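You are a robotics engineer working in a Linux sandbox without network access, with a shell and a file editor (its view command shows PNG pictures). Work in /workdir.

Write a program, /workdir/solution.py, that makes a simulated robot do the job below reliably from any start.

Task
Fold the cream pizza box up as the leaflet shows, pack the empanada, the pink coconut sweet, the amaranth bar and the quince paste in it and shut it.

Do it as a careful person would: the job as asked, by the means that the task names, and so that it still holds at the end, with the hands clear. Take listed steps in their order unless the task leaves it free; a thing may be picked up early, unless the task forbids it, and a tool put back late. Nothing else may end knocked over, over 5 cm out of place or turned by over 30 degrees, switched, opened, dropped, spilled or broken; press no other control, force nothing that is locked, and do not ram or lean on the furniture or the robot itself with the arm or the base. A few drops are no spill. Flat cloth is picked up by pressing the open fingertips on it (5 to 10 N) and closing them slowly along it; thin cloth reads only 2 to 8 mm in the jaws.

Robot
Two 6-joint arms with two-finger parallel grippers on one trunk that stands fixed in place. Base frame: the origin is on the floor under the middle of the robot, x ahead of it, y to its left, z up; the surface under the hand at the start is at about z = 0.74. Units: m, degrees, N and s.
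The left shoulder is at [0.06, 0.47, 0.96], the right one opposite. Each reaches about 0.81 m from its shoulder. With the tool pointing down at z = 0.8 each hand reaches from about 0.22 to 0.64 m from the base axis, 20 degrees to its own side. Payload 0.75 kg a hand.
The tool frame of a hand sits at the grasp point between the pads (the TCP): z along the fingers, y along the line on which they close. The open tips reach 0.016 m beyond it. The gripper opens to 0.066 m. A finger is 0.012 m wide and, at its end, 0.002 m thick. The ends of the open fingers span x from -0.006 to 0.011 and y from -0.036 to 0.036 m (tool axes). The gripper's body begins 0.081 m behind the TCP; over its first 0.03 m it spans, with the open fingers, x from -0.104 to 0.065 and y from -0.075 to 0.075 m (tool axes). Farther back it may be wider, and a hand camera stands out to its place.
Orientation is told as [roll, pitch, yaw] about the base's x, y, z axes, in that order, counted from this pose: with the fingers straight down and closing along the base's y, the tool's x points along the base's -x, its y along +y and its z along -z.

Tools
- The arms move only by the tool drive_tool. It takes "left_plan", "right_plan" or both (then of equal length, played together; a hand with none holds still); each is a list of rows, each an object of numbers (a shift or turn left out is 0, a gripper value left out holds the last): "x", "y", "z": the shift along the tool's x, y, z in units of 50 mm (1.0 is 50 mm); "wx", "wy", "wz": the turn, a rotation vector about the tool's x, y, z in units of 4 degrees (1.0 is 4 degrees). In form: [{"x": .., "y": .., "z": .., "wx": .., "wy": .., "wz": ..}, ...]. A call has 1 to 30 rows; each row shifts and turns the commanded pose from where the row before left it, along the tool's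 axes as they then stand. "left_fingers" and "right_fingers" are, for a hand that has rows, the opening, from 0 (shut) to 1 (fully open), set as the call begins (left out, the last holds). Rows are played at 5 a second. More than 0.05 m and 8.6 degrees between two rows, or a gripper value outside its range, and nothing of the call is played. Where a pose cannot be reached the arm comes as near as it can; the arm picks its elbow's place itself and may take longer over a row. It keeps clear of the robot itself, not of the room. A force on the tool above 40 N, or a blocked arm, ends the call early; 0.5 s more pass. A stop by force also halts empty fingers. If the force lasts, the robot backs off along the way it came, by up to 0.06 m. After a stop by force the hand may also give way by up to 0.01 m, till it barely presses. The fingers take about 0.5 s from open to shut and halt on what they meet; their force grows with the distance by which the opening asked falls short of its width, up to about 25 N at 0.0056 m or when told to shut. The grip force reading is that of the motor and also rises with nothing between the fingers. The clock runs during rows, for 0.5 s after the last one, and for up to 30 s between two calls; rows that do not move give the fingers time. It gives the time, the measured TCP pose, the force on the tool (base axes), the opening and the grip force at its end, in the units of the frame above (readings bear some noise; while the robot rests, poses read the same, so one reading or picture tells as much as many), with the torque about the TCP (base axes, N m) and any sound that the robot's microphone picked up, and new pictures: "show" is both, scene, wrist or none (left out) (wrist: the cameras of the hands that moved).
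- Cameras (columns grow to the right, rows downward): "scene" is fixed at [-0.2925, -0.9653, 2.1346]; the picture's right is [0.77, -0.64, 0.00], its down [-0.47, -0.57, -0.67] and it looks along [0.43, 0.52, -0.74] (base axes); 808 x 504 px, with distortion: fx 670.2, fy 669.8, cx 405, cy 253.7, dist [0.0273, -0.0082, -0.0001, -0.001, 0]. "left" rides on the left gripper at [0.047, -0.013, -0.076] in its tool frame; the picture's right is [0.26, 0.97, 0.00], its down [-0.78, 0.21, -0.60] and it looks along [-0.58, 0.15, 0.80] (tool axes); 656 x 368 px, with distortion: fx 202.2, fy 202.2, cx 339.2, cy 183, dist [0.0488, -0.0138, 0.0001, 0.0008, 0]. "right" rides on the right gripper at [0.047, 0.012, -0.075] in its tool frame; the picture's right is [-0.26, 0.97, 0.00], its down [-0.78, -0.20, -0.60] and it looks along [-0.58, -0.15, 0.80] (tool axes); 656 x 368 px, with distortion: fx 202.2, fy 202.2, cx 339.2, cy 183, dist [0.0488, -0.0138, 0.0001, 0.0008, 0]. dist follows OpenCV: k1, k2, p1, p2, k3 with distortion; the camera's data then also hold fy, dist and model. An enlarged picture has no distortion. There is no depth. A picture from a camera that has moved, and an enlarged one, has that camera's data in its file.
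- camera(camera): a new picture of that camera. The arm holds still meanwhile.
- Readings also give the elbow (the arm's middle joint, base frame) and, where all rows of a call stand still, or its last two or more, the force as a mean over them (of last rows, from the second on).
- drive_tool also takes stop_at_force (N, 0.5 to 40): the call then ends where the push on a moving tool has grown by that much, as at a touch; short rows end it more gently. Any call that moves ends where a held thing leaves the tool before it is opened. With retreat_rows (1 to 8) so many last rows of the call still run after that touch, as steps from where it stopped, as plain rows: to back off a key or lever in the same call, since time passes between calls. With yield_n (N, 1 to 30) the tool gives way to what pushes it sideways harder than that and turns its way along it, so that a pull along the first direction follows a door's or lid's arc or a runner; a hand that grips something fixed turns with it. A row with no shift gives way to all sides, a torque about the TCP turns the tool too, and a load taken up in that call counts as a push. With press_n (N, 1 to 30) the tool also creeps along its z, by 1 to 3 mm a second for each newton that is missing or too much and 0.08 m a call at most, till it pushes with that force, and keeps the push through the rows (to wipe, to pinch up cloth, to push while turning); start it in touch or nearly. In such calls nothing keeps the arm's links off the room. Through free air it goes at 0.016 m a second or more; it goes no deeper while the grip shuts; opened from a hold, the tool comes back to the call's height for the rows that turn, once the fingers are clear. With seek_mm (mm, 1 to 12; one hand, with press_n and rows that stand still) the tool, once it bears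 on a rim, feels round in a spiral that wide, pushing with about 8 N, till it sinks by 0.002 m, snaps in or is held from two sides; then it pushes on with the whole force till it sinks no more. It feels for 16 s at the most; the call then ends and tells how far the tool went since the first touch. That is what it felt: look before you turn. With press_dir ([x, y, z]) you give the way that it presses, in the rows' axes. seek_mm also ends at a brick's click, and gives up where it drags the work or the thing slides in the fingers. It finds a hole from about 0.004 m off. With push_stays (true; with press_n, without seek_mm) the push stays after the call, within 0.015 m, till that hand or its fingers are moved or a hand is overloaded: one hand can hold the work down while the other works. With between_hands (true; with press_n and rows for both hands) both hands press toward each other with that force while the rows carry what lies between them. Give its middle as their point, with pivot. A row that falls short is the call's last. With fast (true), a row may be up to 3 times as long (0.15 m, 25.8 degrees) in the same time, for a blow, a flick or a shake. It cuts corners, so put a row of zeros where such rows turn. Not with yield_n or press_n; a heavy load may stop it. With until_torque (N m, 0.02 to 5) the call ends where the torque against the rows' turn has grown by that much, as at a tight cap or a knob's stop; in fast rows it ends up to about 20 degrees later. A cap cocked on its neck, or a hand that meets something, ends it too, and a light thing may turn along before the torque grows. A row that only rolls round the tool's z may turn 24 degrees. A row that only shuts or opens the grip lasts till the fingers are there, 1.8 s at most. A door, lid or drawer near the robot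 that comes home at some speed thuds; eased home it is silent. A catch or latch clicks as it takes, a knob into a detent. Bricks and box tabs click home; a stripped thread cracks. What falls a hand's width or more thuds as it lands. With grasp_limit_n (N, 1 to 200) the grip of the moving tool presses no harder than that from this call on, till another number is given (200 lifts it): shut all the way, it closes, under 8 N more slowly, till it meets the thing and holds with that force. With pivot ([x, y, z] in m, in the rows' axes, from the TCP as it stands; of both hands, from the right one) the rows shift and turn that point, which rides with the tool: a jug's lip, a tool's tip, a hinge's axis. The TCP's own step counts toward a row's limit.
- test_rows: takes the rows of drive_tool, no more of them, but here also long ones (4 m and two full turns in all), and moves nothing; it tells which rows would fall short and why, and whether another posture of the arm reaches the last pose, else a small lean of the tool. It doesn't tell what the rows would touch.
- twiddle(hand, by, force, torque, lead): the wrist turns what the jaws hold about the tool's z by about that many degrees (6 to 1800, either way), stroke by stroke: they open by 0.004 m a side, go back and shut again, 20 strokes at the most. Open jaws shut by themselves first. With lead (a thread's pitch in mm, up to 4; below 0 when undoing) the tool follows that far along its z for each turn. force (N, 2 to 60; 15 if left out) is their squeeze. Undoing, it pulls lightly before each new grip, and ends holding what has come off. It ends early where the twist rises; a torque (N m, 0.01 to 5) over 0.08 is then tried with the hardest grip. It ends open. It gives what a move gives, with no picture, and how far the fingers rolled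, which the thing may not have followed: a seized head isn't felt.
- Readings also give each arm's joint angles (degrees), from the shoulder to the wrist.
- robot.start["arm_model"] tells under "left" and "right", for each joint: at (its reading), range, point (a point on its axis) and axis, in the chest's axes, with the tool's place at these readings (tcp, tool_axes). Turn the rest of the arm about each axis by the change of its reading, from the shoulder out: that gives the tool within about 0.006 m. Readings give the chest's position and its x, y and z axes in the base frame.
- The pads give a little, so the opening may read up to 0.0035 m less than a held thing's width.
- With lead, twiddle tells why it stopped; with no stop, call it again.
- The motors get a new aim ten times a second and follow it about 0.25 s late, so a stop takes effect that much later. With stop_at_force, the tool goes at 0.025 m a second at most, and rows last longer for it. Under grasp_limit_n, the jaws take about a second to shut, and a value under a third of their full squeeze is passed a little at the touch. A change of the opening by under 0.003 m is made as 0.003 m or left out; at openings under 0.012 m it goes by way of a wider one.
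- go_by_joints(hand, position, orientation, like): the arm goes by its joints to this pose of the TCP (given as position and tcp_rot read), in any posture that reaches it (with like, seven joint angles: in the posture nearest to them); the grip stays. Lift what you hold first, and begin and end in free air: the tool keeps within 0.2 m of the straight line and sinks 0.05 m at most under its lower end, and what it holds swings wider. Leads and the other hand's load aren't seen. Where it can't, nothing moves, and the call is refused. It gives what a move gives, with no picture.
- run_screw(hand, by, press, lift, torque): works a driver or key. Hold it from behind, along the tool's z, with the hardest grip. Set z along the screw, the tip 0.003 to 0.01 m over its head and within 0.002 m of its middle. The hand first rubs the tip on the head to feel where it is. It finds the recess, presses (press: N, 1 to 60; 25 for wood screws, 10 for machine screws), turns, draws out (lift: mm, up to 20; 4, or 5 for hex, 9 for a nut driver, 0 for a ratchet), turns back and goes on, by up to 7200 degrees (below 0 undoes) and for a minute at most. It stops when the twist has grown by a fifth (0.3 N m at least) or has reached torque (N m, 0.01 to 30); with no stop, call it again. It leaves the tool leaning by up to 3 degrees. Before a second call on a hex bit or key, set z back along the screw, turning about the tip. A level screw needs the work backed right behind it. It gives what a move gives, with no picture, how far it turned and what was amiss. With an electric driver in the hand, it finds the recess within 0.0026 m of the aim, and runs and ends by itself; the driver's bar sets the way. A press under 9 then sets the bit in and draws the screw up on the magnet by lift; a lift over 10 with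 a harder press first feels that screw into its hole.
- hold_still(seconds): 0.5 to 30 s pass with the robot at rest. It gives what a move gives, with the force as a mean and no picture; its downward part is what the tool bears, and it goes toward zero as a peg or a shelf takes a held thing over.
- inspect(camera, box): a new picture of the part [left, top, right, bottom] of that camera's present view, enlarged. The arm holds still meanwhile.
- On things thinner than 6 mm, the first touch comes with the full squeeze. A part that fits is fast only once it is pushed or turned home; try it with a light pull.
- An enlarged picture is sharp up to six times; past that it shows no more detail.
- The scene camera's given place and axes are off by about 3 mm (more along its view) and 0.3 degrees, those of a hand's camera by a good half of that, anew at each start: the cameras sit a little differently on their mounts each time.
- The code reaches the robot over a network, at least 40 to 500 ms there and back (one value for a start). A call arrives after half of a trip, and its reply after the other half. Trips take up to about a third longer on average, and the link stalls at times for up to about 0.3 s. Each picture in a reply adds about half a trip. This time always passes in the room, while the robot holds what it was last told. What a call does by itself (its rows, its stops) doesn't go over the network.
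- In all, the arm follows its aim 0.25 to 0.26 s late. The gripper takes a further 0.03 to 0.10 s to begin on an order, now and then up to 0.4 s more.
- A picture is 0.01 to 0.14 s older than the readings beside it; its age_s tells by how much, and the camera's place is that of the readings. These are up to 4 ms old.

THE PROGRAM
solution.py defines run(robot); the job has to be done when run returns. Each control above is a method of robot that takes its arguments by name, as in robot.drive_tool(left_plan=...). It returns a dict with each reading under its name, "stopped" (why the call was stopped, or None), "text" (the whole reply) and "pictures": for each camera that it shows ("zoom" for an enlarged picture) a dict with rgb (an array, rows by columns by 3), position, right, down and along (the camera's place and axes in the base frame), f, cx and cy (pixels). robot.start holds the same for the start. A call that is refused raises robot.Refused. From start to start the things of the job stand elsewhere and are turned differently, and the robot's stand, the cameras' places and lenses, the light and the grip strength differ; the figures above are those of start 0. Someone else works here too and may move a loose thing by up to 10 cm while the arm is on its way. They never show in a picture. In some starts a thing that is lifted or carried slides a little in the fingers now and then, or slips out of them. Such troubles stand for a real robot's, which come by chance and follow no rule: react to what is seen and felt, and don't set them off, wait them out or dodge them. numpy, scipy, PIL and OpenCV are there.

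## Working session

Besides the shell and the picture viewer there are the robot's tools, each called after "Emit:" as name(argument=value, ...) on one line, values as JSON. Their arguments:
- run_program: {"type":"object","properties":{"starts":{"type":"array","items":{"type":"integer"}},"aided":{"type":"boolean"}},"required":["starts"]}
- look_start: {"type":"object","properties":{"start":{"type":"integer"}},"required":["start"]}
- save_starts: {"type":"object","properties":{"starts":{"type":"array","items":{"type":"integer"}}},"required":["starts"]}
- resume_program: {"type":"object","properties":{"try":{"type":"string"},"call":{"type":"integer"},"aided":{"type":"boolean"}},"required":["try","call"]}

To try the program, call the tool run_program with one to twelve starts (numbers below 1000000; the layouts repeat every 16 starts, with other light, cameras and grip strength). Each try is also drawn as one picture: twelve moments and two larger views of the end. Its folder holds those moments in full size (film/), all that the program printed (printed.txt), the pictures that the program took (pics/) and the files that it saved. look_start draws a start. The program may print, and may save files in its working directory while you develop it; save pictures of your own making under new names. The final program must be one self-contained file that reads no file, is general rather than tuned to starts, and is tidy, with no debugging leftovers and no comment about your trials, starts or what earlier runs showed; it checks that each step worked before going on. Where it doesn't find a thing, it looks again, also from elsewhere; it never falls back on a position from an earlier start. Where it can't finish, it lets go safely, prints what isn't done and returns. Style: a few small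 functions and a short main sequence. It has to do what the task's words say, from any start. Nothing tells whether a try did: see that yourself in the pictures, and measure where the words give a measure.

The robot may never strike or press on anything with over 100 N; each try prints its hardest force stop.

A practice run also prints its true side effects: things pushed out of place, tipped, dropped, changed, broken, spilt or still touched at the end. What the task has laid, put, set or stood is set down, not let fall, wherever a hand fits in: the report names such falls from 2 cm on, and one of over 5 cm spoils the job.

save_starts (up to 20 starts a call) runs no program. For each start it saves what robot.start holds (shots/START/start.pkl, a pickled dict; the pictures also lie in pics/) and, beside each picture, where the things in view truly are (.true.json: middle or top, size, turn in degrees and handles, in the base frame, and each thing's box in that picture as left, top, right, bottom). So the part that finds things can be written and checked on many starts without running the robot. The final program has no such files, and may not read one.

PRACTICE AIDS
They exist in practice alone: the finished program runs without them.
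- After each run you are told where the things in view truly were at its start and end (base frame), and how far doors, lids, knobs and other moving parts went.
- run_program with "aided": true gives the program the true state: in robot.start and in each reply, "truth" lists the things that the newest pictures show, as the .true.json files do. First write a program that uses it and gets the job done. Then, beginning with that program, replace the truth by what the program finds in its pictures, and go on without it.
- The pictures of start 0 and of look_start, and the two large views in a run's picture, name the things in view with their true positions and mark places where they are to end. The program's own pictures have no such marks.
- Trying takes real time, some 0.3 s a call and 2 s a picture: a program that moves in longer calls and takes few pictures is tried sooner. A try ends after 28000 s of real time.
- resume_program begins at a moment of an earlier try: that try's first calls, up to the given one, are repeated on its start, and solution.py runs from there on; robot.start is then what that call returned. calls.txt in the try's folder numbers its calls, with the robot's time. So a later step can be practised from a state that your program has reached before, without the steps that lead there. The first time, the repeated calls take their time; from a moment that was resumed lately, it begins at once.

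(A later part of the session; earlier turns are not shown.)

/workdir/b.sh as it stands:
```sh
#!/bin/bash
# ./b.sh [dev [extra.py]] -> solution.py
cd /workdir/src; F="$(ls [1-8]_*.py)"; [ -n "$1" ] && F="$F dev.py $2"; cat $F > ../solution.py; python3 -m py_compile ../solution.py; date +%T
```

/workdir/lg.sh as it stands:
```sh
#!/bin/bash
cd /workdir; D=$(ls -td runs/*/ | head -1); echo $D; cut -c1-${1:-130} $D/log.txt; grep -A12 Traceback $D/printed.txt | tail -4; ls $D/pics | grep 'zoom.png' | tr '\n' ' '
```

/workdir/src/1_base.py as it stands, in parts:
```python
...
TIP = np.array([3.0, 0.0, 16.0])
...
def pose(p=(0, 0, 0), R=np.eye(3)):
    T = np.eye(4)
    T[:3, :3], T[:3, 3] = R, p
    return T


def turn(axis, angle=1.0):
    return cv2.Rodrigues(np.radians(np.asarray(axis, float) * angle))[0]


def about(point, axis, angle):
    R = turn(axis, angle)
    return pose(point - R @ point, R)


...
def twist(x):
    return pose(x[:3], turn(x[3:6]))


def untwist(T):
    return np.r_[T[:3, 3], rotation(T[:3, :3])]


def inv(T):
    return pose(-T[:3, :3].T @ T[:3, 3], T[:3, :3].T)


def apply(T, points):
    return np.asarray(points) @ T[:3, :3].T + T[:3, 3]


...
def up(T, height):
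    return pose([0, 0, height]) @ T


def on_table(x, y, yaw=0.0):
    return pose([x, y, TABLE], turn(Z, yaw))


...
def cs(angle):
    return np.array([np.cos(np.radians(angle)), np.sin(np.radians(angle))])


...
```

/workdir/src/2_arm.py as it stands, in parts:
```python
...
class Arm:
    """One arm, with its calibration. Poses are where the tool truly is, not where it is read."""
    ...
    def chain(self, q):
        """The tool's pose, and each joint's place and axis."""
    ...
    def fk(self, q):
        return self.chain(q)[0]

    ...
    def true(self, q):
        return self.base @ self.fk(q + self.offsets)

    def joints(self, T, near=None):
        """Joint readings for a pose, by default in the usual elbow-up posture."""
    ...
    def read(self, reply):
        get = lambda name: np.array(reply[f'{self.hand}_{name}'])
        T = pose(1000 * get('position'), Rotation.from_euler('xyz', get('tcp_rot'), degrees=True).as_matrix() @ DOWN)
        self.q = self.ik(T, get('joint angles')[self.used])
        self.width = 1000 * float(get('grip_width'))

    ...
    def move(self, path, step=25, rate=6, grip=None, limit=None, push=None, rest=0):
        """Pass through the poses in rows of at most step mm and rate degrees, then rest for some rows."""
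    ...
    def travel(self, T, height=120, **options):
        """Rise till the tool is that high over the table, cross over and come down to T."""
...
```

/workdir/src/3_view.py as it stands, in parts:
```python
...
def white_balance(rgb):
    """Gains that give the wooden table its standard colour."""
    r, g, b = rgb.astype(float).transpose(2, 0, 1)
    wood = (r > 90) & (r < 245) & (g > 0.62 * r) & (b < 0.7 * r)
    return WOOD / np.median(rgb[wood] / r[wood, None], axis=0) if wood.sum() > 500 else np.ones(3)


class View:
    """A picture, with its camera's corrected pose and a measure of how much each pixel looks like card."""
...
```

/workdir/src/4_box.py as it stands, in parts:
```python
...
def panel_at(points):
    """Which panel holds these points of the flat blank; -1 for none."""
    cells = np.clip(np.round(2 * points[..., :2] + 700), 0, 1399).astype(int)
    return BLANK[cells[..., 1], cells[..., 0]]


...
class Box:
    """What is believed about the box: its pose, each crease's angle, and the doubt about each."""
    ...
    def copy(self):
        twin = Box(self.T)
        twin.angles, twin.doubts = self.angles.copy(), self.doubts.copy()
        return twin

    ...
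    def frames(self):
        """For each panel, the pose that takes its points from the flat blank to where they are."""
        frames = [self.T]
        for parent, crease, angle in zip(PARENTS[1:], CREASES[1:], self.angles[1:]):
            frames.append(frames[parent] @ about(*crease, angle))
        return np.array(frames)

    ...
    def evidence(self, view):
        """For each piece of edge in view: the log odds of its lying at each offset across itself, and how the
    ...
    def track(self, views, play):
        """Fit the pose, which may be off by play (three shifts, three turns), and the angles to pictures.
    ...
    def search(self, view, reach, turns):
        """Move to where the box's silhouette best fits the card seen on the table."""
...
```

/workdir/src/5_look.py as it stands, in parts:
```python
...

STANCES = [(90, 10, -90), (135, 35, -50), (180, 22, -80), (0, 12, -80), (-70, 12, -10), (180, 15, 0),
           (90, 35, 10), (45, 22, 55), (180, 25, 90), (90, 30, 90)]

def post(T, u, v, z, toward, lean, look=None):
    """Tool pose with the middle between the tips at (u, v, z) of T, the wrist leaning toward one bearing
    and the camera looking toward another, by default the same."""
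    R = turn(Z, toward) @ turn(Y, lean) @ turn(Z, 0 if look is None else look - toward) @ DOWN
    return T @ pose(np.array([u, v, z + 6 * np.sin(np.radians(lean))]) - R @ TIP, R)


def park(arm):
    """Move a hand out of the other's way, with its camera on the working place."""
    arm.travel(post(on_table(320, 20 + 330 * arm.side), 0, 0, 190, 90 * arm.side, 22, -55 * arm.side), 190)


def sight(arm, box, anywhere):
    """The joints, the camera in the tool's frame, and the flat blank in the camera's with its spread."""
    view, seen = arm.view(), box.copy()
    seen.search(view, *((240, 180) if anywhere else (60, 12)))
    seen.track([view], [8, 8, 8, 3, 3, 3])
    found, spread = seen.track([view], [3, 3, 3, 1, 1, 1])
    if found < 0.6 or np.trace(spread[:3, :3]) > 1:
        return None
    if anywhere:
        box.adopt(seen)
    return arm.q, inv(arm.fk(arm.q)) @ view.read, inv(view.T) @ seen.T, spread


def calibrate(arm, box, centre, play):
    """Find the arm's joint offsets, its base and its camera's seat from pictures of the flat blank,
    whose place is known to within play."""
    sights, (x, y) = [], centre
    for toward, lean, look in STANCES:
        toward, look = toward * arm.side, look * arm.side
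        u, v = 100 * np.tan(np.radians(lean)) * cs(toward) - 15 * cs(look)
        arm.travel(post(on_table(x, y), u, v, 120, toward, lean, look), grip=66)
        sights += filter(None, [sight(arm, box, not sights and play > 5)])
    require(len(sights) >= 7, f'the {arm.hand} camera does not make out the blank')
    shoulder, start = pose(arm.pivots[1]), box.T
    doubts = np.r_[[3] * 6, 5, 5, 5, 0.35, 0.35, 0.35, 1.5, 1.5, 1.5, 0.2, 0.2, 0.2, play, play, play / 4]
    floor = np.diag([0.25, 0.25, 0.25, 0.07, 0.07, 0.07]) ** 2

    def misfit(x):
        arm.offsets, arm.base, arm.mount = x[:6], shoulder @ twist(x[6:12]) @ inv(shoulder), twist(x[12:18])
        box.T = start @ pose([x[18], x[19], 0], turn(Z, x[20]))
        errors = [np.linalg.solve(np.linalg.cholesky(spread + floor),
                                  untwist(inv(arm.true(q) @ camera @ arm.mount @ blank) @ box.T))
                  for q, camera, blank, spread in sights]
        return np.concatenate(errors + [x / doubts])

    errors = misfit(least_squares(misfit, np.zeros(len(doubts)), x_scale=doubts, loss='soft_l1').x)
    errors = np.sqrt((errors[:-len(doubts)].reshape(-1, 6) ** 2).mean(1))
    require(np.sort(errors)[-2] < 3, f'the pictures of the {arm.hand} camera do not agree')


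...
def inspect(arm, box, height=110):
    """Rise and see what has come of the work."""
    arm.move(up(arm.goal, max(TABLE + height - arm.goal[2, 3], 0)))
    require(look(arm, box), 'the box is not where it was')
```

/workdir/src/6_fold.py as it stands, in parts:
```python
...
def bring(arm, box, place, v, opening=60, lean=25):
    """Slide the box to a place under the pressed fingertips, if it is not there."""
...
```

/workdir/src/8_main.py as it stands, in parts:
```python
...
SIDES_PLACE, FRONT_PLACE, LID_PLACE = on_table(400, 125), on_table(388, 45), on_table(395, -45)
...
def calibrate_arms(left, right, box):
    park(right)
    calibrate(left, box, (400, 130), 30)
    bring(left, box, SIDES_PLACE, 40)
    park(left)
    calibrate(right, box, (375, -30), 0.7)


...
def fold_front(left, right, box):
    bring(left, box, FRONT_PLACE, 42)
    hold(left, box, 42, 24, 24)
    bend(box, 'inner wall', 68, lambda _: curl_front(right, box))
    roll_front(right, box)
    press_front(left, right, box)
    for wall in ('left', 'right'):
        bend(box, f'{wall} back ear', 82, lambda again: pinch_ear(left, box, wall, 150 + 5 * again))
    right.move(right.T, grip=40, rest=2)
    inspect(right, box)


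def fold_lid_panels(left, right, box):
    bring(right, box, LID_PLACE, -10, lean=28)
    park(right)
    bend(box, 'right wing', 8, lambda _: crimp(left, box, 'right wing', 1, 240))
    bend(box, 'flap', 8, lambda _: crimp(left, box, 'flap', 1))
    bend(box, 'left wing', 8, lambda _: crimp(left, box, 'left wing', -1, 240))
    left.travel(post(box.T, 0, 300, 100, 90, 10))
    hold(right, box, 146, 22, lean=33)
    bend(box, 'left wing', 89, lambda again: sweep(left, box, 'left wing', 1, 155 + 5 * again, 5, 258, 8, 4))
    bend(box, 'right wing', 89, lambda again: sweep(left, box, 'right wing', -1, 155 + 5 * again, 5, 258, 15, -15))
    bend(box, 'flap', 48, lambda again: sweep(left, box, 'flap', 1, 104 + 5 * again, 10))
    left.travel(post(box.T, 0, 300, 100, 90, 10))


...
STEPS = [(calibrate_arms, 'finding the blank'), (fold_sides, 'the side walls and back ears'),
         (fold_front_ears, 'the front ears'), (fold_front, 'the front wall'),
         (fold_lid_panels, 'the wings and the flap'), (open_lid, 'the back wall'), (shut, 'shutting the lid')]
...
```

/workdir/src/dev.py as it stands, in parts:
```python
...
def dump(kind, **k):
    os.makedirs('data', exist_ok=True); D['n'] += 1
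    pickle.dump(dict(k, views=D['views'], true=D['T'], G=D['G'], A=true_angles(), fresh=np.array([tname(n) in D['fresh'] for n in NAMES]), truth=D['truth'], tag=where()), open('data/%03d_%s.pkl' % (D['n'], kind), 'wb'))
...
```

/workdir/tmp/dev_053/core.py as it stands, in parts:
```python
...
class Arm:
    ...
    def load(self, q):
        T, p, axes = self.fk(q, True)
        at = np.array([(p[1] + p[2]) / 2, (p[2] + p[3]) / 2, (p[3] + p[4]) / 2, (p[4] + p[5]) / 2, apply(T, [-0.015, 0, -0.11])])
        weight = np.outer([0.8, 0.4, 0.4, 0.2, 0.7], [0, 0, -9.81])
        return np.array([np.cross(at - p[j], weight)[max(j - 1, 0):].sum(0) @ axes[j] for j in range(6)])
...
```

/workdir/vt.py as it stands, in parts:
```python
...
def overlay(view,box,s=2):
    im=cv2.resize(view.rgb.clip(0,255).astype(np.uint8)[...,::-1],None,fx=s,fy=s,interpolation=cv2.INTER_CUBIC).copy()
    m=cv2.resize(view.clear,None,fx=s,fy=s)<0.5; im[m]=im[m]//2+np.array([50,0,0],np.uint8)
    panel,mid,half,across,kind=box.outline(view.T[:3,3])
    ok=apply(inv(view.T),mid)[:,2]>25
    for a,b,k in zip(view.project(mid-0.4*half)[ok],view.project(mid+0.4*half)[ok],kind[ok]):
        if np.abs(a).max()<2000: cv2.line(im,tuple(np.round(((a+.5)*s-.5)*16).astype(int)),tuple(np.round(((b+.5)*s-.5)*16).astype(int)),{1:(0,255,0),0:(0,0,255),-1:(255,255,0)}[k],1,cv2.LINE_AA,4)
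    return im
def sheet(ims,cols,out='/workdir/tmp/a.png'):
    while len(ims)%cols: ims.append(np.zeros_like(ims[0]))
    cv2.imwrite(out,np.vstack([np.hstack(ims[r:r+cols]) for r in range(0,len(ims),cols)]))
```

```bash
cd /workdir && cat > tmp/t2.py <<'E'
exec(open('/workdir/vt.py').read())
for s in range(16):
    st=pickle.load(open(f'/workdir/shots/{s}/start.pkl','rb')); T={}
    for f in glob.glob(f'/workdir/shots/{s}/pics/*.true.json'):
        for t in json.load(open(f))['things']: T[t['name']]=t
    b=T['cream pizza box']; B=on_table(b['centre'][0]*1000,b['centre'][1]*1000,b['yaw']); o=''
    for h in ('left','scene'):
        c=st['pictures'][h]; v=View(c,white_balance(c['rgb'])); x=Box(on_table(430,100)); t=time.time(); x.search(v,240,180); t=time.time()-t
        e0=untwist(inv(B)@x.T)[[0,1,5]]; x.track([v],[8,8,8,3,3,3]); f,S=x.track([v],[3,3,3,1,1,1])
        o+=' %s %.1fs %s -> %s f%.2f tr%.2f |'%(h,t,e0.round().astype(int),untwist(inv(B)@x.T).round().astype(int),f,np.trace(S[:3,:3]))
    print(s,o)
E
python3 tmp/t2.py
cat > dry.py <<'E'
"""Offline: run the steps with arms that follow perfectly; report reach and clearances per function."""
import sys, pickle, glob, numpy as np
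from scipy.spatial import cKDTree
for f in sorted(glob.glob('/workdir/src/[1-8]_*.py')): exec(compile(open(f).read(),f,'exec'))
def block(x,y,z,s=9): return np.stack(np.meshgrid(*[np.linspace(a,b,max(2,int(abs(b-a)/s)+1)) for a,b in (x,y,z)]),-1).reshape(-1,3)
def cloud(w,hand):
    F=[[x,s*y,16-d] for s in (1,-1) for d in np.arange(0,88,6.) for x in np.linspace(-3-.37*d,9+.25*d,4) for y in (w/2+.08*min(d,60),w/2+min(2+.42*d,26))]
    c=-13 if hand=='left' else 12
    return np.array(F),np.vstack([block((-18,18),(-76,76),(-72,-97)),block((-28,28),(-30,30),(-97,-165)),block((25,66),(c-22,c+22),(-72,-112)),block((-105,-68),(-22,22),(-95,-135)),block((-68,-28),(-15,15),(-115,-135))])
LIM={'low':45,'-xmax':-590,'platf':20,'limit':4,'j5':20,'apart':36,'-reach':-565,'card':10}
stats={}
def place():
    f=sys._getframe(); st=[]
    while f:
        if '/src/' in f.f_code.co_filename and '2_arm' not in f.f_code.co_filename and f.f_code.co_name not in('<lambda>','bend','approach','inspect','run'): st.append(f'{f.f_code.co_name}:{f.f_lineno}')
        f=f.f_back
    return '<'.join(st)
def note(k,v,x=''):
    if v<LIM[k.split()[-1]]:
        d=stats.setdefault(place(),{})
        if v<d.get(k,(9e9,))[0]: d[k]=(v,x)
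GRID=np.stack([*np.meshgrid(np.arange(-135,136,7.),np.arange(-195,341,7.)),np.full((77,39),1.5)],-1).reshape(-1,3); GP=panel_at(GRID)
def check(a,q):
    C=[]
    for b,qq in ((a,q),(a.other,a.other.q)):
        T=b.true(qq); F,B=cloud(b.width,b.hand); _,p,_=b.chain(qq)
        C.append((apply(T,np.vstack([F,B])),np.vstack([np.linspace(p[2],p[4],25),np.linspace(p[4],apply(T,[0,0,-150]),5)]),apply(T,B),p))
    h=a.hand[0]; P,_,Bw,p=C[0]
    note(h+' low',Bw[:,2].min()-740); note(h+' -xmax',-(P[:,0]-np.maximum(P[:,2]-740,0)*.3).max()) if P[P[:,0].argmax(),1]>-230 else 0
    note(h+' platf',np.hypot(np.maximum(Bw[:,0]-185,0),np.maximum(Bw[:,2]-840,0)).min())
    note(h+' limit',np.minimum(q-a.low,a.high-q).min(),' q%s'%q.astype(int)); note(h+' j5',abs(q[4])); note(h+' -reach',-np.linalg.norm(p[4]-p[1]))
    if BOX:
        fr=BOX[0].frames(); W=np.vstack([apply(fr[i],GRID[GP==i]) for i in range(15)]); note(h+' card',cKDTree(W).query(Bw)[0].min())
    for i,j,m in ((0,0,0),(1,0,35),(0,1,35),(1,1,70)): note('apart',cKDTree(C[0][i]).query(C[1][j])[0].min()-m)
lead0=Arm.lead
def lead(a,q,push): a.__dict__.setdefault('todo',[]).append(q); return lead0(a,q,push)
def play(a,commands,options):
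    if a.hand+'_fingers' in options: a.width=options[a.hand+'_fingers']*66
    for q in a.todo: check(a,q)
    N[0]+=1; N[1]+=len(commands); a.todo=[]; a.q=a.aim; a.sent=commands[-1]
N=[0,0,0]; BOX=[]
def send(a,T): a.sent=T
Arm.lead,Arm.play,Arm.send,Arm.wait=lead,play,send,lambda a,s:None
def look(arm,box,*a,**k): N[2]+=1; return True
def clicked(a): return True
def calibrate(arm,box,centre,play,c0=calibrate):
    try: c0(arm,box,centre,play)
    except Mishap as e:
        if 'reach' in str(e): raise
def sight(*a): return None
class Stub: start=pickle.load(open('/workdir/shots/1/start.pkl','rb'))
if __name__=='__main__':
    left,right=Arm(Stub,'left'),Arm(Stub,'right'); left.other,right.other=right,left
    box=Box(on_table(*map(float,sys.argv[1:4])) if len(sys.argv)>3 else on_table(430,63,1)); BOX.append(box)
    try:
        for step,_ in STEPS:
            if step.__name__!='pack': step(left,right,box)
    finally:
        for k,d in stats.items(): print(k,'; '.join(f'{n}={v:.0f}{w}' for n,(v,w) in d.items()))
        print('moves, rows, looks',N)
E
python3 dry.py 2>&1 | tail -40
```

```text
0  left 0.4s [ 25 -17 -11] -> [13 -2  8  2 -3 -2] f0.83 tr2.81 | scene 0.4s [ 7  6 -2] -> [ 7  3 -1  0  0 -1] f0.76 tr10.30 |
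1  left 0.4s [-10 -11   2] -> [-10  -4  -1  -2   2   1] f0.89 tr0.90 | scene 0.4s [ 6 -7 -1] -> [ 2 -1  3  0  0  0] f0.89 tr5.54 |
2  left 0.4s [ 27 -10   2] -> [31  0 11  2 -5 -4] f0.85 tr0.88 | scene 0.4s [15 -2 -1] -> [12 -4  3  0 -1  0] f0.85 tr7.76 |
3  left 0.4s [ 7 14 -2] -> [ 8  8 -5  2 -1 -1] f0.86 tr0.97 | scene 0.4s [ 3  7 -2] -> [ 6  7 -4  0  0  0] f0.88 tr2.12 |
4  left 0.4s [ -2 -15  -4] -> [  1 -12  -4  -1   0  -3] f0.85 tr1.97 | scene 0.4s [ 3 -3 -1] -> [-1  0  5  0 -1  0] f0.82 tr4.13 |
5  left 0.4s [13 -2  3] -> [ 7 -2  6 -1 -1  1] f0.80 tr2.19 | scene 0.4s [3 8 0] -> [ 2  8 -2  0  0  0] f0.82 tr5.77 |
6  left 0.4s [-6 18  1] -> [-8 11 -1  1  2  1] f0.93 tr0.86 | scene 0.4s [0 5 1] -> [ 1  4 -2  0  0  0] f0.83 tr9.84 |
7  left 0.4s [ 5 12 -1] -> [ 6  8 -1  1 -1  0] f0.93 tr1.10 | scene 0.4s [ 5  4 -1] -> [ 3  7  7  0 -1  0] f0.90 tr2.91 |
8  left 0.4s [12  7  0] -> [11  1  7  1 -3  0] f0.84 tr1.22 | scene 0.4s [ 6 -4  0] -> [ 3 -3  1  0  0  0] f0.83 tr8.64 |
9  left 0.4s [-11 -16  -4] -> [ -8 -14   0  -1   1  -3] f0.81 tr1.54 | scene 0.4s [ 7 -1 -1] -> [5 3 4 0 0 0] f0.92 tr5.66 |
10  left 0.3s [ 37   1 -10] -> [25  6  9  3 -2 -4] f0.75 tr5.08 | scene 0.3s [ 7 -2 -1] -> [5 0 3 0 0 0] f0.93 tr3.93 |
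11  left 0.4s [-3 13 -4] -> [-2 11 -4  2  1 -2] f0.79 tr2.05 | scene 0.4s [ 6 -6 -1] -> [-1 -3  5  0  0  0] f0.85 tr6.97 |
12  left 0.4s [-20   8  -1] -> [-18   9  -5   0   3   0] f0.83 tr1.21 | scene 0.3s [4 8 2] -> [2 7 3 0 0 1] f0.92 tr5.45 |
13  left 0.4s [-22   5  -1] -> [-16   8  -9   1   3   0] f0.88 tr1.61 | scene 0.4s [ 7 -3  2] -> [ 0  1 -1  0  0  0] f0.81 tr9.50 |
14  left 0.4s [-12  25   3] -> [-10  21   1   3   1   2] f0.91 tr0.90 | scene 0.4s [1 8 0] -> [2 6 2 0 0 0] f0.85 tr4.54 |
15  left 0.4s [ 27 -13   6] -> [22  2  7  2 -4 -2] f0.89 tr1.35 | scene 0.4s [18 17  0] -> [ 9 10  8  1 -1  1] f0.83 tr8.32 |
calibrate:39<calibrate_arms:17 l -reach=-570; l j5=9
calibrate:39<calibrate_arms:20 r j5=16; r -reach=-583
moves, rows, looks [23, 267, 2]
Traceback (most recent call last):
  File "/workdir/dry.py", line 57, in <module>
    if step.__name__!='pack': step(left,right,box)
                              ~~~~^^^^^^^^^^^^^^^^
  File "/workdir/src/8_main.py", line 20, in calibrate_arms
    calibrate(right, box, (375, -30), 0.7)
    ~~~~~~~~~^^^^^^^^^^^^^^^^^^^^^^^^^^^^^
  File "/workdir/dry.py", line 47, in calibrate
    try: c0(arm,box,centre,play)
         ~~^^^^^^^^^^^^^^^^^^^^^
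  File "/workdir/src/5_look.py", line 39, in calibrate
    arm.travel(post(on_table(x, y), u, v, 120, toward, lean, look), grip=66)
    ~~~~~~~~~~^^^^^^^^^^^^^^^^^^^^^^^^^^^^^^^^^^^^^^^^^^^^^^^^^^^^^^^^^^^^^^
  File "/workdir/src/2_arm.py", line 167, in travel
    last = self.joints(end)
  File "/workdir/src/2_arm.py", line 62, in joints
    require(gap(self.true(q), T)[0] < 1, f'the {self.hand} hand cannot reach there')
    ~~~~~~~^^^^^^^^^^^^^^^^^^^^^^^^^^^^^^^^^^^^^^^^^^^^^^^^^^^^^^^^^^^^^^^^^^^^^^^^^
  File "/workdir/src/1_base.py", line 26, in require
    raise Mishap(otherwise)
Mishap: the right hand cannot reach there
```

```bash
cd /workdir && cat > tmp/design.py <<'E'
import sys; sys.argv=sys.argv[:1]; __name__='x'
exec(open('/workdir/dry.py').read())
left,right=Arm(Stub,'left'),Arm(Stub,'right'); left.other,right.other=right,left
box=Box(on_table(430,63,1)); BOX.append(box); WORK={'left':[],'right':[]}
check0=check
def check(a,q):
    check0(a,q)
    if a.true(q)[2,3]<800: WORK[a.hand].append(q)
park(right); park(left)
try:
    for step,_ in STEPS[1:]: step(left,right,box)
finally:
    for k,d in stats.items(): print(k,'; '.join(f'{n}={v:.0f}{w}' for n,(v,w) in d.items()))
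    print(N)
pickle.dump(WORK,open('/workdir/tmp/work.pkl','wb'))
E
python3 tmp/design.py 2>&1 | tail -40
```

```text
park:16 l -reach=-570
sweep:106<fold_sides:30 l platf=15
sweep:107<fold_sides:30 l platf=13
sweep:118<fold_sides:30 apart=35
sweep:106<fold_sides:31 l -reach=-573
sweep:107<fold_sides:31 l -reach=-568
park:16<bring:49<fold_front_ears:37 r -reach=-573
crimp:84<fold_front_ears:39 r low=40; r -reach=-573
nudge:151<fold_front_ears:42 r -reach=-568
nudge:152<fold_front_ears:42 r -reach=-567
curl_front:186<fold_front:48 r -reach=-566
roll_front:218<fold_front:49 r -reach=-577; apart=36
roll_front:220<fold_front:49 r -reach=-586; apart=27
press_front:229<fold_front:50 apart=29
press_front:240<fold_front:50 r -reach=-586
pinch_ear:170<fold_front:52 apart=34
fold_front:53 r -reach=-586
fold_front:54 r -reach=-592
hold:36<bring:50<fold_lid_panels:58 r -reach=-594
hold:36<fold_lid_panels:64 r -reach=-566
hold:37<fold_lid_panels:64 r low=41
hold:38<fold_lid_panels:64 r low=41
sweep:107<fold_lid_panels:65 l platf=20
hold:36<open_lid:73 r -reach=-566
lift_lid:265<open_lid:74 l -reach=-580
lift_lid:267<open_lid:74 l -reach=-568
swing_lid:309<shut:81 l card=1
tuck_lid:329<shut:82 apart=35
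[314, 2141, 78]
```

```bash
cd /workdir && python3 - <<'E'
import re
s=open('src/8_main.py').read()
s=s.replace("""    right.move(right.T, grip=40, rest=2)
    inspect(right, box)
""","""    right.move(right.T, grip=40, rest=2)
    right.move(pose(-15 * box.T[:3, 1]) @ up(right.goal, 60))
""").replace("""def fold_lid_panels(left, right, box):
    bring(right, box, LID_PLACE, -10, lean=28)""","""def fold_lid_panels(left, right, box):
    bring(left, box, LID_PLACE, 15)""")
open('src/8_main.py','w').write(s)
s=open('src/5_look.py').read()
s=s.replace("22, -55 * arm.side), 190)","22, -55 * arm.side))").replace("np.trace(spread[:3, :3]) > 1:","np.trace(spread[:3, :3]) > 8:")
open('src/5_look.py','w').write(s)
E
cat > tmp/design2.py <<'E'
import sys; sys.argv=sys.argv[:1]; __name__='x'
exec(open('/workdir/dry.py').read())
left,right=Arm(Stub,'left'),Arm(Stub,'right'); left.other,right.other=right,left
WORK=pickle.load(open('/workdir/tmp/work.pkl','rb')); rng=np.random.default_rng(1)
floor=np.diag([0.25,0.25,0.25,0.07,0.07,0.07])**2
for a in (left,right):
    v=View(Stub.start['pictures'][a.hand],a.gains); cam=inv(a.fk(a.q))@v.read; sh=pose(a.pivots[1])
    dark=(v.rgb[...,0]<60).astype(np.uint8); dark[:125]=0; v.clear=1-cv2.dilate(cv2.morphologyEx(dark,cv2.MORPH_OPEN,np.ones((9,9))),np.ones((7,7))).astype(np.float32)
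    tool=lambda q,x: sh@twist(x[6:12])@inv(sh)@a.fk(q+x[:6])
    boxes=[on_table(517,189,-29),on_table(382,55,52),on_table(399,26,-8),on_table(463,35,4)] if a is left else [SIDES_PLACE]
    doubts=np.r_[[3]*6,5,5,5,.35,.35,.35,1.5,1.5,1.5,.2,.2,.2,*([30,30,7] if a is left else [.7,.7,.2])]
    E=np.eye(21)*0.01
    # tip position relative to what the camera sees + height over the table
    JW=[]
    for q in WORK[a.hand][::12]:
        def f(x):
            T=tool(q,x); tips=apply(T,[TIP+[0,25,0],TIP-[0,25,0]]); C=a.fk(q)@cam; Cx=T@cam@twist(x[12:18])
            return np.r_[tips[:,2],(apply(inv(Cx),tips)-apply(inv(C),apply(a.fk(q),[TIP+[0,25,0],TIP-[0,25,0]]))).ravel()*0.5,(tips[:,:2]-apply(twist(np.r_[x[18:20],0,0,0,0])@about(boxes[0][:3,3],Z,x[20]),apply(a.fk(q),[TIP+[0,25,0],TIP-[0,25,0]]))[:,:2]).ravel()*0.5]
        JW.append(np.stack([(f(e)-f(0*e))/0.01 for e in E],1))
    JW=np.vstack(JW); cands=[]
    while len(cands)<350:
        c=(rng.integers(29,47)*10,rng.integers(-12,34)*10 if a is left else rng.integers(-22,10)*10,rng.choice([80,110,140]),rng.integers(-3,5)*45,rng.choice([0,15,25,35,40]),rng.integers(-3,4)*30)
        T=post(on_table(0,0),*c)
        try: q=a.joints(T)
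        except Mishap: continue
        F,B=cloud(66,a.hand); P=apply(T,np.vstack([F,B])); p=a.chain(q)[1]
        if np.linalg.norm(p[4]-p[1])>555 or q[4]<25 or np.minimum(q-a.low,a.high-q).min()<12 or P[:,0].max()>560 or P[:,0].min()<215 or P[:,2].min()<800 or p[4][0]>560: continue
        v.T=T@cam; I=[]
        for Bx in boxes:
            odds,sl=Box(Bx).evidence(v); sl=sl[odds[:,72]!=0,:6]
            if len(sl)<35: break
            S=np.linalg.inv(sl.T@sl/2+np.eye(6)*1e-2)
            if np.trace(S[:3,:3])>3: break
            blank=inv(v.T)@Bx; f=lambda x: untwist(inv(tool(q,x)@cam@twist(x[12:18])@blank)@Bx@pose([x[18],x[19],0],turn(Z,x[20])))
            J=np.stack([f(e)/0.01 for e in E],1); I.append(J.T@np.linalg.inv(S+floor)@J)
        else: cands.append((c,np.array(I),q))
    cost=lambda I: np.mean([np.sqrt(np.einsum('ij,jk,ik->',JW,np.linalg.inv(i+np.diag(doubts**-2.)),JW)/len(JW)*4) for i in I])
    pick=[]
    for n in range(9):
        pick.append(min(range(len(cands)),key=lambda k:cost(sum(cands[j][1] for j in pick+[k]))+9*(k in pick)))
        print(n+1,'%.2f'%cost(sum(cands[j][1] for j in pick)),end='; ')
    for _ in range(2):
        for n in range(9): o=pick[:n]+pick[n+1:]; pick[n]=min(range(len(cands)),key=lambda k:cost(sum(cands[j][1] for j in o+[k]))+9*(k in o))
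    print('%.2f'%cost(sum(cands[j][1] for j in pick)))
    pick.sort(key=lambda k:cands[k][0][5]*a.side); print(a.hand,[tuple(map(int,cands[k][0])) for k in pick])
E
time python3 tmp/design2.py
```

```text
1 6.08; 2 4.16; 3 3.38; 4 3.00; 5 2.80; 6 2.68; 7 2.61; 8 2.59; 9 2.57; 2.55
left [(430, 310, 110, 0, 35, -90), (300, 140, 80, -90, 40, -90), (320, 280, 80, 180, 15, -60), (460, 300, 140, -135, 0, -60), (300, 160, 140, -90, 0, -30), (370, 120, 110, -135, 35, 30), (300, 320, 80, 90, 40, 30), (340, 0, 80, -90, 0, 90), (460, 70, 140, 90, 35, 90)]
1 2.19; 2 1.45; 3 0.96; 4 0.75; 5 0.63; 6 0.52; 7 0.46; 8 0.43; 9 0.40; 0.38
right [(430, -60, 80, 180, 35, 90), (450, -120, 80, -90, 40, 90), (300, -60, 80, 0, 25, 90), (410, 80, 80, -135, 40, 60), (430, 70, 80, -90, 40, 60), (360, -40, 80, -45, 40, 0), (340, 20, 80, -90, 40, 0), (340, 20, 140, -45, 40, -30), (450, -10, 110, -90, 40, -90)]
real	1m33.210s
user	1m32.720s
sys	0m1.671s
```

```bash
cd /workdir && sed -i 's/\[:,:2\]).ravel()\*0.5\]/[:,:2]).ravel()*(0.5 if a is right else 0)]/; s/if np.linalg.norm(p\[4\]-p\[1\])>555 or/if (P[:,1]*a.side).min()<-110 or np.linalg.norm(p[4]-p[1])>555 or/' tmp/design2.py && python3 tmp/design2.py
```

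```text
1 1.89; 2 1.51; 3 1.11; 4 0.81; 5 0.64; 6 0.54; 7 0.48; 8 0.43; 9 0.40; 0.37
left [(420, 290, 140, 90, 40, -90), (300, 140, 80, -90, 40, -90), (410, 250, 80, 0, 35, -60), (370, 230, 80, 135, 15, -30), (400, 190, 110, 45, 40, 30), (370, 120, 110, -135, 35, 30), (300, 320, 80, 90, 40, 30), (370, 180, 140, 45, 40, 60), (390, 20, 140, 135, 35, 90)]
1 2.19; 2 1.45; 3 0.96; 4 0.75; 5 0.63; 6 0.54; 7 0.48; 8 0.44; 9 0.41; 0.38
right [(430, -60, 80, 180, 35, 90), (300, -60, 80, 0, 25, 90), (420, 10, 110, -135, 35, 60), (360, 0, 140, -45, 40, 60), (430, 70, 80, -90, 40, 60), (340, -20, 80, 135, 15, 30), (390, -200, 110, -90, 40, 30), (360, -40, 80, -45, 40, 0), (360, 90, 140, -90, 40, -90)]
```

```bash
cd /workdir && python3 - <<'E'
s=open('src/5_look.py').read()
a=s.index('STANCES ='); b=s.index('def post')
s=s[:a]+'''# Postures for calibration, as arguments of post(): spread so that every joint's error shows.
STANCES = {
    'left': [(390, 20, 140, 135, 35, 90), (370, 180, 140, 45, 40, 60), (400, 190, 110, 45, 40, 30),
             (300, 320, 80, 90, 40, 30), (370, 120, 110, -135, 35, 30), (370, 230, 80, 135, 15, -30),
             (410, 250, 80, 0, 35, -60), (420, 290, 140, 90, 40, -90), (300, 140, 80, -90, 40, -90)],
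    'right': [(360, 90, 140, -90, 40, -90), (360, -40, 80, -45, 40, 0), (390, -200, 110, -90, 40, 30),
              (340, -20, 80, 135, 15, 30), (420, 10, 110, -135, 35, 60), (430, 70, 80, -90, 40, 60),
              (360, 0, 140, -45, 40, 60), (300, -60, 80, 0, 25, 90), (430, -60, 80, 180, 35, 90)]}


'''+s[b:]
s=s.replace('''    sights, (x, y) = [], centre
    for toward, lean, look in STANCES:
        toward, look = toward * arm.side, look * arm.side
        u, v = 100 * np.tan(np.radians(lean)) * cs(toward) - 15 * cs(look)
        arm.travel(post(on_table(x, y), u, v, 120, toward, lean, look), grip=66)
''','''    sights = []
    for stance in STANCES[arm.hand]:
        arm.travel(post(on_table(0, 0), *stance), 100, grip=66)
''').replace('def calibrate(arm, box, centre, play)','def calibrate(arm, box, play)')
open('src/5_look.py','w').write(s)
s=open('src/8_main.py').read().replace('(400, 130), ','').replace('(375, -30), ',''); open('src/8_main.py','w').write(s)
s=open('src/dev.py').read().replace('centre, play','play'); open('src/dev.py','w').write(s)
s=open('dry.py').read().replace('centre,play','play'); open('dry.py','w').write(s)
E
python3 dry.py 2>&1 | tail -40 | grep -v -- '-reach=-5[67][0-9]$'; python3 dry.py 517 189 -29 2>&1 | head -4;  python3 dry.py 382 55 52 2>&1 | head -4; ./b.sh dev
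```

```text
sweep:106<fold_sides:30 l platf=15
sweep:107<fold_sides:30 l platf=13
sweep:118<fold_sides:30 apart=35
roll_front:218<fold_front:49 r -reach=-577; apart=36
roll_front:220<fold_front:49 r -reach=-586; apart=27
press_front:229<fold_front:50 apart=29
press_front:240<fold_front:50 r -reach=-586
pinch_ear:170<fold_front:52 apart=34
fold_front:53 r -reach=-586
fold_front:54 r -reach=-583
park:22<bring:49<fold_lid_panels:58 r -reach=-583
hold:37<fold_lid_panels:64 r low=41
hold:38<fold_lid_panels:64 r low=41
sweep:107<fold_lid_panels:65 l platf=20
lift_lid:265<open_lid:74 l -reach=-580
swing_lid:309<shut:81 l card=1
tuck_lid:329<shut:82 apart=35
moves, rows, looks [340, 2421, 77]
calibrate:43<calibrate_arms:17 l -reach=-570
hold:36<bring:50<calibrate_arms:18 l -xmax=-605
hold:37<bring:50<calibrate_arms:18 l -xmax=-608
hold:38<bring:50<calibrate_arms:18 l -xmax=-608
calibrate:43<calibrate_arms:17 l -reach=-570
hold:36<bring:50<calibrate_arms:18 l j5=17
hold:37<bring:50<calibrate_arms:18 l j5=16
hold:38<bring:50<calibrate_arms:18 l j5=16
17:02:13
```

Emit:
run_program(starts=[1], aided=true)

```text
start 1: the program ran to its end; ended at 1042 s after 607 calls; force stops 0; side effects: none; picture: runs/056_start1/film.png
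truly, at the start (base frame, m): cream pizza box middle [0.428, 0.063, 0.741], turned 1.0 degrees; empanada middle [0.444, -0.359, 0.759], turned -163.0 degrees; cream pizza box inside top [0.428, 0.065, 0.743], turned 1.0 degrees; pink coconut sweet middle [0.413, -0.279, 0.759], turned 107.0 degrees; amaranth bar middle [0.512, -0.249, 0.758], turned -167.0 degrees; quince paste middle [0.542, -0.328, 0.758], turned -159.0 degrees; cream pizza box left side middle [0.322, 0.062, 0.741], turned to 0.0 degrees (shut 90.0, open 0.0); sweets board middle [0.478, -0.303, 0.744], turned 107.0 degrees; cream pizza box left front ear middle [0.323, -0.05, 0.741], turned to -0.0 degrees (shut 90.0, open 0.0); cream pizza box front wall middle [0.429, -0.048, 0.741], turned to -0.0 degrees (shut 90.0, open 0.0); cream pizza box wall top middle [0.429, -0.076, 0.741], turned to -0.0 degrees (shut 90.0, open 0.0); cream pizza box left back ear middle [0.321, 0.173, 0.741], turned to 0.0 degrees (shut 90.0, open 0.0); cream pizza box back wall middle [0.427, 0.175, 0.741], turned to -0.0 degrees (shut 90.0, open 0.0); cream pizza box inner wall middle [0.43, -0.103, 0.741], turned to 0.0 degrees (shut 90.0, open 0.0); cream pizza box right side middle [0.534, 0.065, 0.741], turned to 0.0 degrees (shut 90.0, open 0.0); cream pizza box right front ear middle [0.535, -0.048, 0.741], turned to -0.0 degrees (shut 90.0, open 0.0)
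truly, at the end (base frame, m): cream pizza box middle [0.399, -0.058, 0.741], turned 2.0 degrees; empanada middle [0.444, -0.359, 0.759], turned -163.0 degrees; cream pizza box inside top [0.399, -0.056, 0.743], turned 2.0 degrees; pink coconut sweet middle [0.413, -0.279, 0.759], turned 107.0 degrees; amaranth bar middle [0.512, -0.249, 0.758], turned -167.0 degrees; quince paste middle [0.542, -0.328, 0.758], turned -159.0 degrees; cream pizza box wall top middle [0.401, -0.142, 0.791], turned to 77.9 degrees (shut 90.0, open 0.0); cream pizza box back wall middle [0.396, 0.03, 0.766], turned to 87.5 degrees (shut 90.0, open 0.0); cream pizza box left back ear middle [0.342, 0.024, 0.766], turned to 89.4 degrees (shut 90.0, open 0.0); cream pizza box right back ear middle [0.451, 0.027, 0.766], turned to 89.7 degrees (shut 90.0, open 0.0); cream pizza box lid flap middle [0.401, -0.133, 0.77], turned to 87.2 degrees (shut 90.0, open 0.0); cream pizza box lid middle [0.399, -0.051, 0.79], turned to 92.5 degrees (shut 90.0, open 0.0); cream pizza box inner wall middle [0.401, -0.138, 0.768], turned to 101.0 degrees (shut 90.0, open 0.0); cream pizza box front wall middle [0.402, -0.145, 0.766], turned to 89.6 degrees (shut 90.0, open 0.0); cream pizza box left front ear middle [0.349, -0.143, 0.766], turned to 89.6 degrees (shut 90.0, open 0.0); cream pizza box right lid wing middle [0.474, -0.052, 0.772], turned to 95.2 degrees (shut 90.0, open 0.0)
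truly, parts that move: cream pizza box left side turns from 90 (shut) to 0 (open) degrees: 0 at the start, 0 to 141.8 on the way, 89.2 at the end; cream pizza box left front ear turns from 90 (shut) to 0 (open) degrees: -0 at the start, -25.2 to 136 on the way, 89.6 at the end; cream pizza box front wall turns from 90 (shut) to 0 (open) degrees: -0 at the start, -0.1 to 90.6 on the way, 89.6 at the end; cream pizza box wall top turns from 90 (shut) to 0 (open) degrees: -0 at the start, -0 to 80.1 on the way, 77.9 at the end; cream pizza box left back ear turns from 90 (shut) to 0 (open) degrees: 0 at the start, -15.1 to 152 on the way, 89.4 at the end; cream pizza box back wall turns from 90 (shut) to 0 (open) degrees: -0 at the start, -0.1 to 90.5 on the way, 87.5 at the end; cream pizza box inner wall turns from 90 (shut) to 0 (open) degrees: 0 at the start, 0 to 147.5 on the way, 101 at the end; cream pizza box right side turns from 90 (shut) to 0 (open) degrees: 0 at the start, 0 to 141.9 on the way, 89.2 at the end
```

```bash
cd /workdir; ./lg.sh 170
```

```text
runs/056_start1/
cal left [ 0.4  0.3  0.3 -2.   0.2 -0.8] [-2.   0.8  0.7 -0.   0.1  0.1] [-0.1  4.2  0.1]
cal right [-1.1  0.  -0.1  3.5  2.4 -0.5] [ 1.5  0.4 -0.5 -0.1  0.  -0. ] [-1.   3.9  0.1]
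MARK calibrate_arms 124.9 [403. 120.] 0  04:19
6 crimp:SR SR13
8 crimp:SL SL12
11 sweep:SL SL114
12 sweep:SL SL134 FL-13 | OFF [0 0 0] FL+13
13 sweep:SL SL138 FL-19 BL-6
14 sweep:SL BL-9 | OFF [0 1 0] FL+8 BL+9
15 sweep:SL SL84 FL-11 BL-2 | OFF [3 2 0] FL-10 BL-7
17 sweep:SR SR104
18 sweep:SR SR130 FR-8 | OFF [0 1 0] FR+7
19 sweep:SR FR-12
20 sweep:SR SR133 FR-14 | OFF [0 0 0] FR+6
21 sweep:SR SR138 FR-22 BR-6 | OFF [ 0  0 -1] FR+6
22 sweep:SR SR85 FR-13 | OFF [ 3  3 -1] FR-8
24 turn_ear:left SL79 BL77
26 turn_ear:righ SR76 BR78 | OFF [-1  0  0] SR+6
MARK fold_sides 330.2 [401. 120.] 1 SL79 FL-11 BL77 SR76 FR-13 BR78 08:14
28 bring BL66 BR68 moved [ 5 11  2] | OFF [-1 -2  0] BL+11 BR+10
35 crimp:IW IW18
37 crimp:IW IW27
39 turn_ear:left FL78
40 nudge:left  | LOST [-1 -1  0]
41 turn_ear:righ SL85
42 turn_ear:righ FR78 BR64
MARK fold_front_ears 501.0 [391.  46.] 0 IW27 SL85 FL78 BL64 SR85 FR78 BR64 11:35
46 curl_front FW6 IW88
48 press_front FW90 WT60 IW120 SL88 FL90 SR88 FR90 | LOST [ 0 -1  1] FL-11 FR-12
  TEXT note heard: click, click
49 pinch_ear:left WT80 IW100
50 pinch_ear:left BL89
52 pinch_ear:righ BR92
MARK fold_front 668.9 [389.  46.] 0 FW90 WT78 IW101 SL89 FL90 BL89 SR89 FR90 BR92 15:25
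54 bring  moved [ 2 14  1]
56 bring  moved [2 7 1]
58 crimp:WR WR12
60 crimp:LF LF13
62 crimp:WL WL12
65 sweep:WL BL97 WL118 moved [-4 -1 -3] | OFF [4 0 1] BL-7 WL+15
66 sweep:WL WL164
67 sweep:WL WL97
69 sweep:WR BL94 BR102 WR86 moved [5 5 4] | OFF [-2  0  0] BR-10 WR+31
70 sweep:WR WR162
71 sweep:WR WR96
73 sweep:LF LF80
74 sweep:LF LF98
75 sweep:LF LF105
76 sweep:LF LF64
MARK fold_lid_panels 882.0 [400. -41.] 3 FW90 WT78 IW101 LF64 SL89 FL90 BL94 WL97 SR89 FR90 BR102 WR96 20:01
77 hold BL90 BR92 | OFF [0 0 0] BR+10
79 lift_lid BW21
81 prop_lid BW43 LID8
MARK open_lid 969.1 [398. -44.] 3 FW90 WT78 IW101 BW43 LID8 LF63 SL89 FL90 BL89 WL97 SR89 FR90 BR91 WR96 21:49
85 tuck_lid BW90 LID69
86 shut BW88 LID92 LF87 moved [  0 -10  -1]
MARK shut 1042.0 [399. -58.] 2 FW90 WT78 IW101 BW88 LID92 LF87 SL89 FL90 BL89 WL96 SR89 FR90 BR90 WR95 23:12
657_zoom.png 
```

```bash
cd /workdir
python3 - <<'E'
import glob,os,numpy as np
f=sorted(glob.glob('runs/056_start1/data/*look.pkl')); t=np.array([os.path.getmtime(x) for x in f]); print(np.diff(t).round().astype(int))
E
cut -c1-90 runs/056_start1/calls.txt | sed -n 150,185p | awk '{print $1,$2,$4}' | tr '\n' ';'; awk '{print $4}' runs/056_start1/calls.txt | sort | uniq -c; du -sh runs/056_start1; df -h /workdir | tail -1; nproc; uptime
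```

```text
[11 45 16  3 16  9  8 11  4  3  3 37  5 13  5  3  3  3 31 10 19  4 19 12
 11  4  8  3  9 19  3 26  4 29  8 20  4 11 19  4 12 10 40  4 71 34 29  6
 29 11 10  4  9  9 20  5 19  5 18 15 10 16  5 15  6 18  7 16  9 13  4  4
 23 13 11 32  8 48  3  5  6 27 45]
150 283.0 camera;151 290.0 drive_tool;152 291.9 drive_tool;153 292.0 camera;154 292.3 camera;155 293.7 drive_tool;156 295.4 drive_tool;157 299.9 drive_tool;158 304.6 hold_still;159 307.3 drive_tool;160 308.4 drive_tool;161 308.6 camera;162 308.8 camera;163 311.4 drive_tool;164 311.6 camera;165 311.8 camera;166 313.2 drive_tool;167 314.9 drive_tool;168 319.6 drive_tool;169 324.2 hold_still;170 326.9 drive_tool;171 328.0 drive_tool;172 328.2 camera;173 328.5 camera;174 329.0 camera;175 330.2 hold_still;176 337.0 drive_tool;177 340.3 drive_tool;178 341.1 drive_tool;179 343.1 drive_tool;180 343.3 camera;181 343.5 camera;182 345.4 drive_tool;183 347.0 drive_tool;184 347.9 drive_tool;185 350.6 drive_tool;    193 camera
    386 drive_tool
      2 go_by_joints
     25 hold_still
      1 inspect
210M	runs/056_start1
/dev/vda        252G  2.3G   79G   3% /
2
 17:26:48 up  6:44,  0 users,  load average: 0.00, 0.03, 0.08
```

```bash
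cd /workdir && cat >> vt.py <<'E'
class FakeArm:
    def __init__(s,v,o=None): s.v=v; s.other=o
    def view(s): return s.v
def load(f):
    d=pickle.load(open(f,'rb')); d['V']=[View(*v[0]) for v in d['views']]
    if 'prior' in d:
        b=Box(np.eye(4)); b.__dict__.update(d['prior']); d['P']=b
        t=b.copy(); t.T=d['G']@d['true']; t.angles=d['A'].copy(); d['TB']=t
    return d
def relook(d,box=None):
    b=(box or d['P']).copy(); a=FakeArm(d['V'][0],FakeArm(d['V'][min(1,len(d['V'])-1)])); ok=look(a,b,*d['args'][0],**d['args'][1]); return ok,b
E
cat > ov.py <<'E'
"""ov.py run n[:view][t] ... -> overlays of the tracker's result (t: of the truth)"""
exec(open('/workdir/vt.py').read())
ims=[]
for a in sys.argv[2:]:
    t=a.endswith('t'); p=a.endswith('p'); n,*k=a.rstrip('tp').split(':'); d=load(glob.glob('/workdir/runs/%s*/data/%03d_*.pkl'%(sys.argv[1],int(n)))[0])
    b=d['TB'] if t else d['P'] if p else relook(d)[1]
    for i in ([int(k[0])] if k else range(len(d['V']))):
        im=overlay(d['V'][i],b,1.2); cv2.putText(im,a+' '+d['tag']+' '+d['views'][i][1],(4,16),0,.55,(0,255,255),1); ims.append(im)
sheet(ims,2)
E
python3 ov.py 056 12 15 40 48
```

```text
(no output)
```

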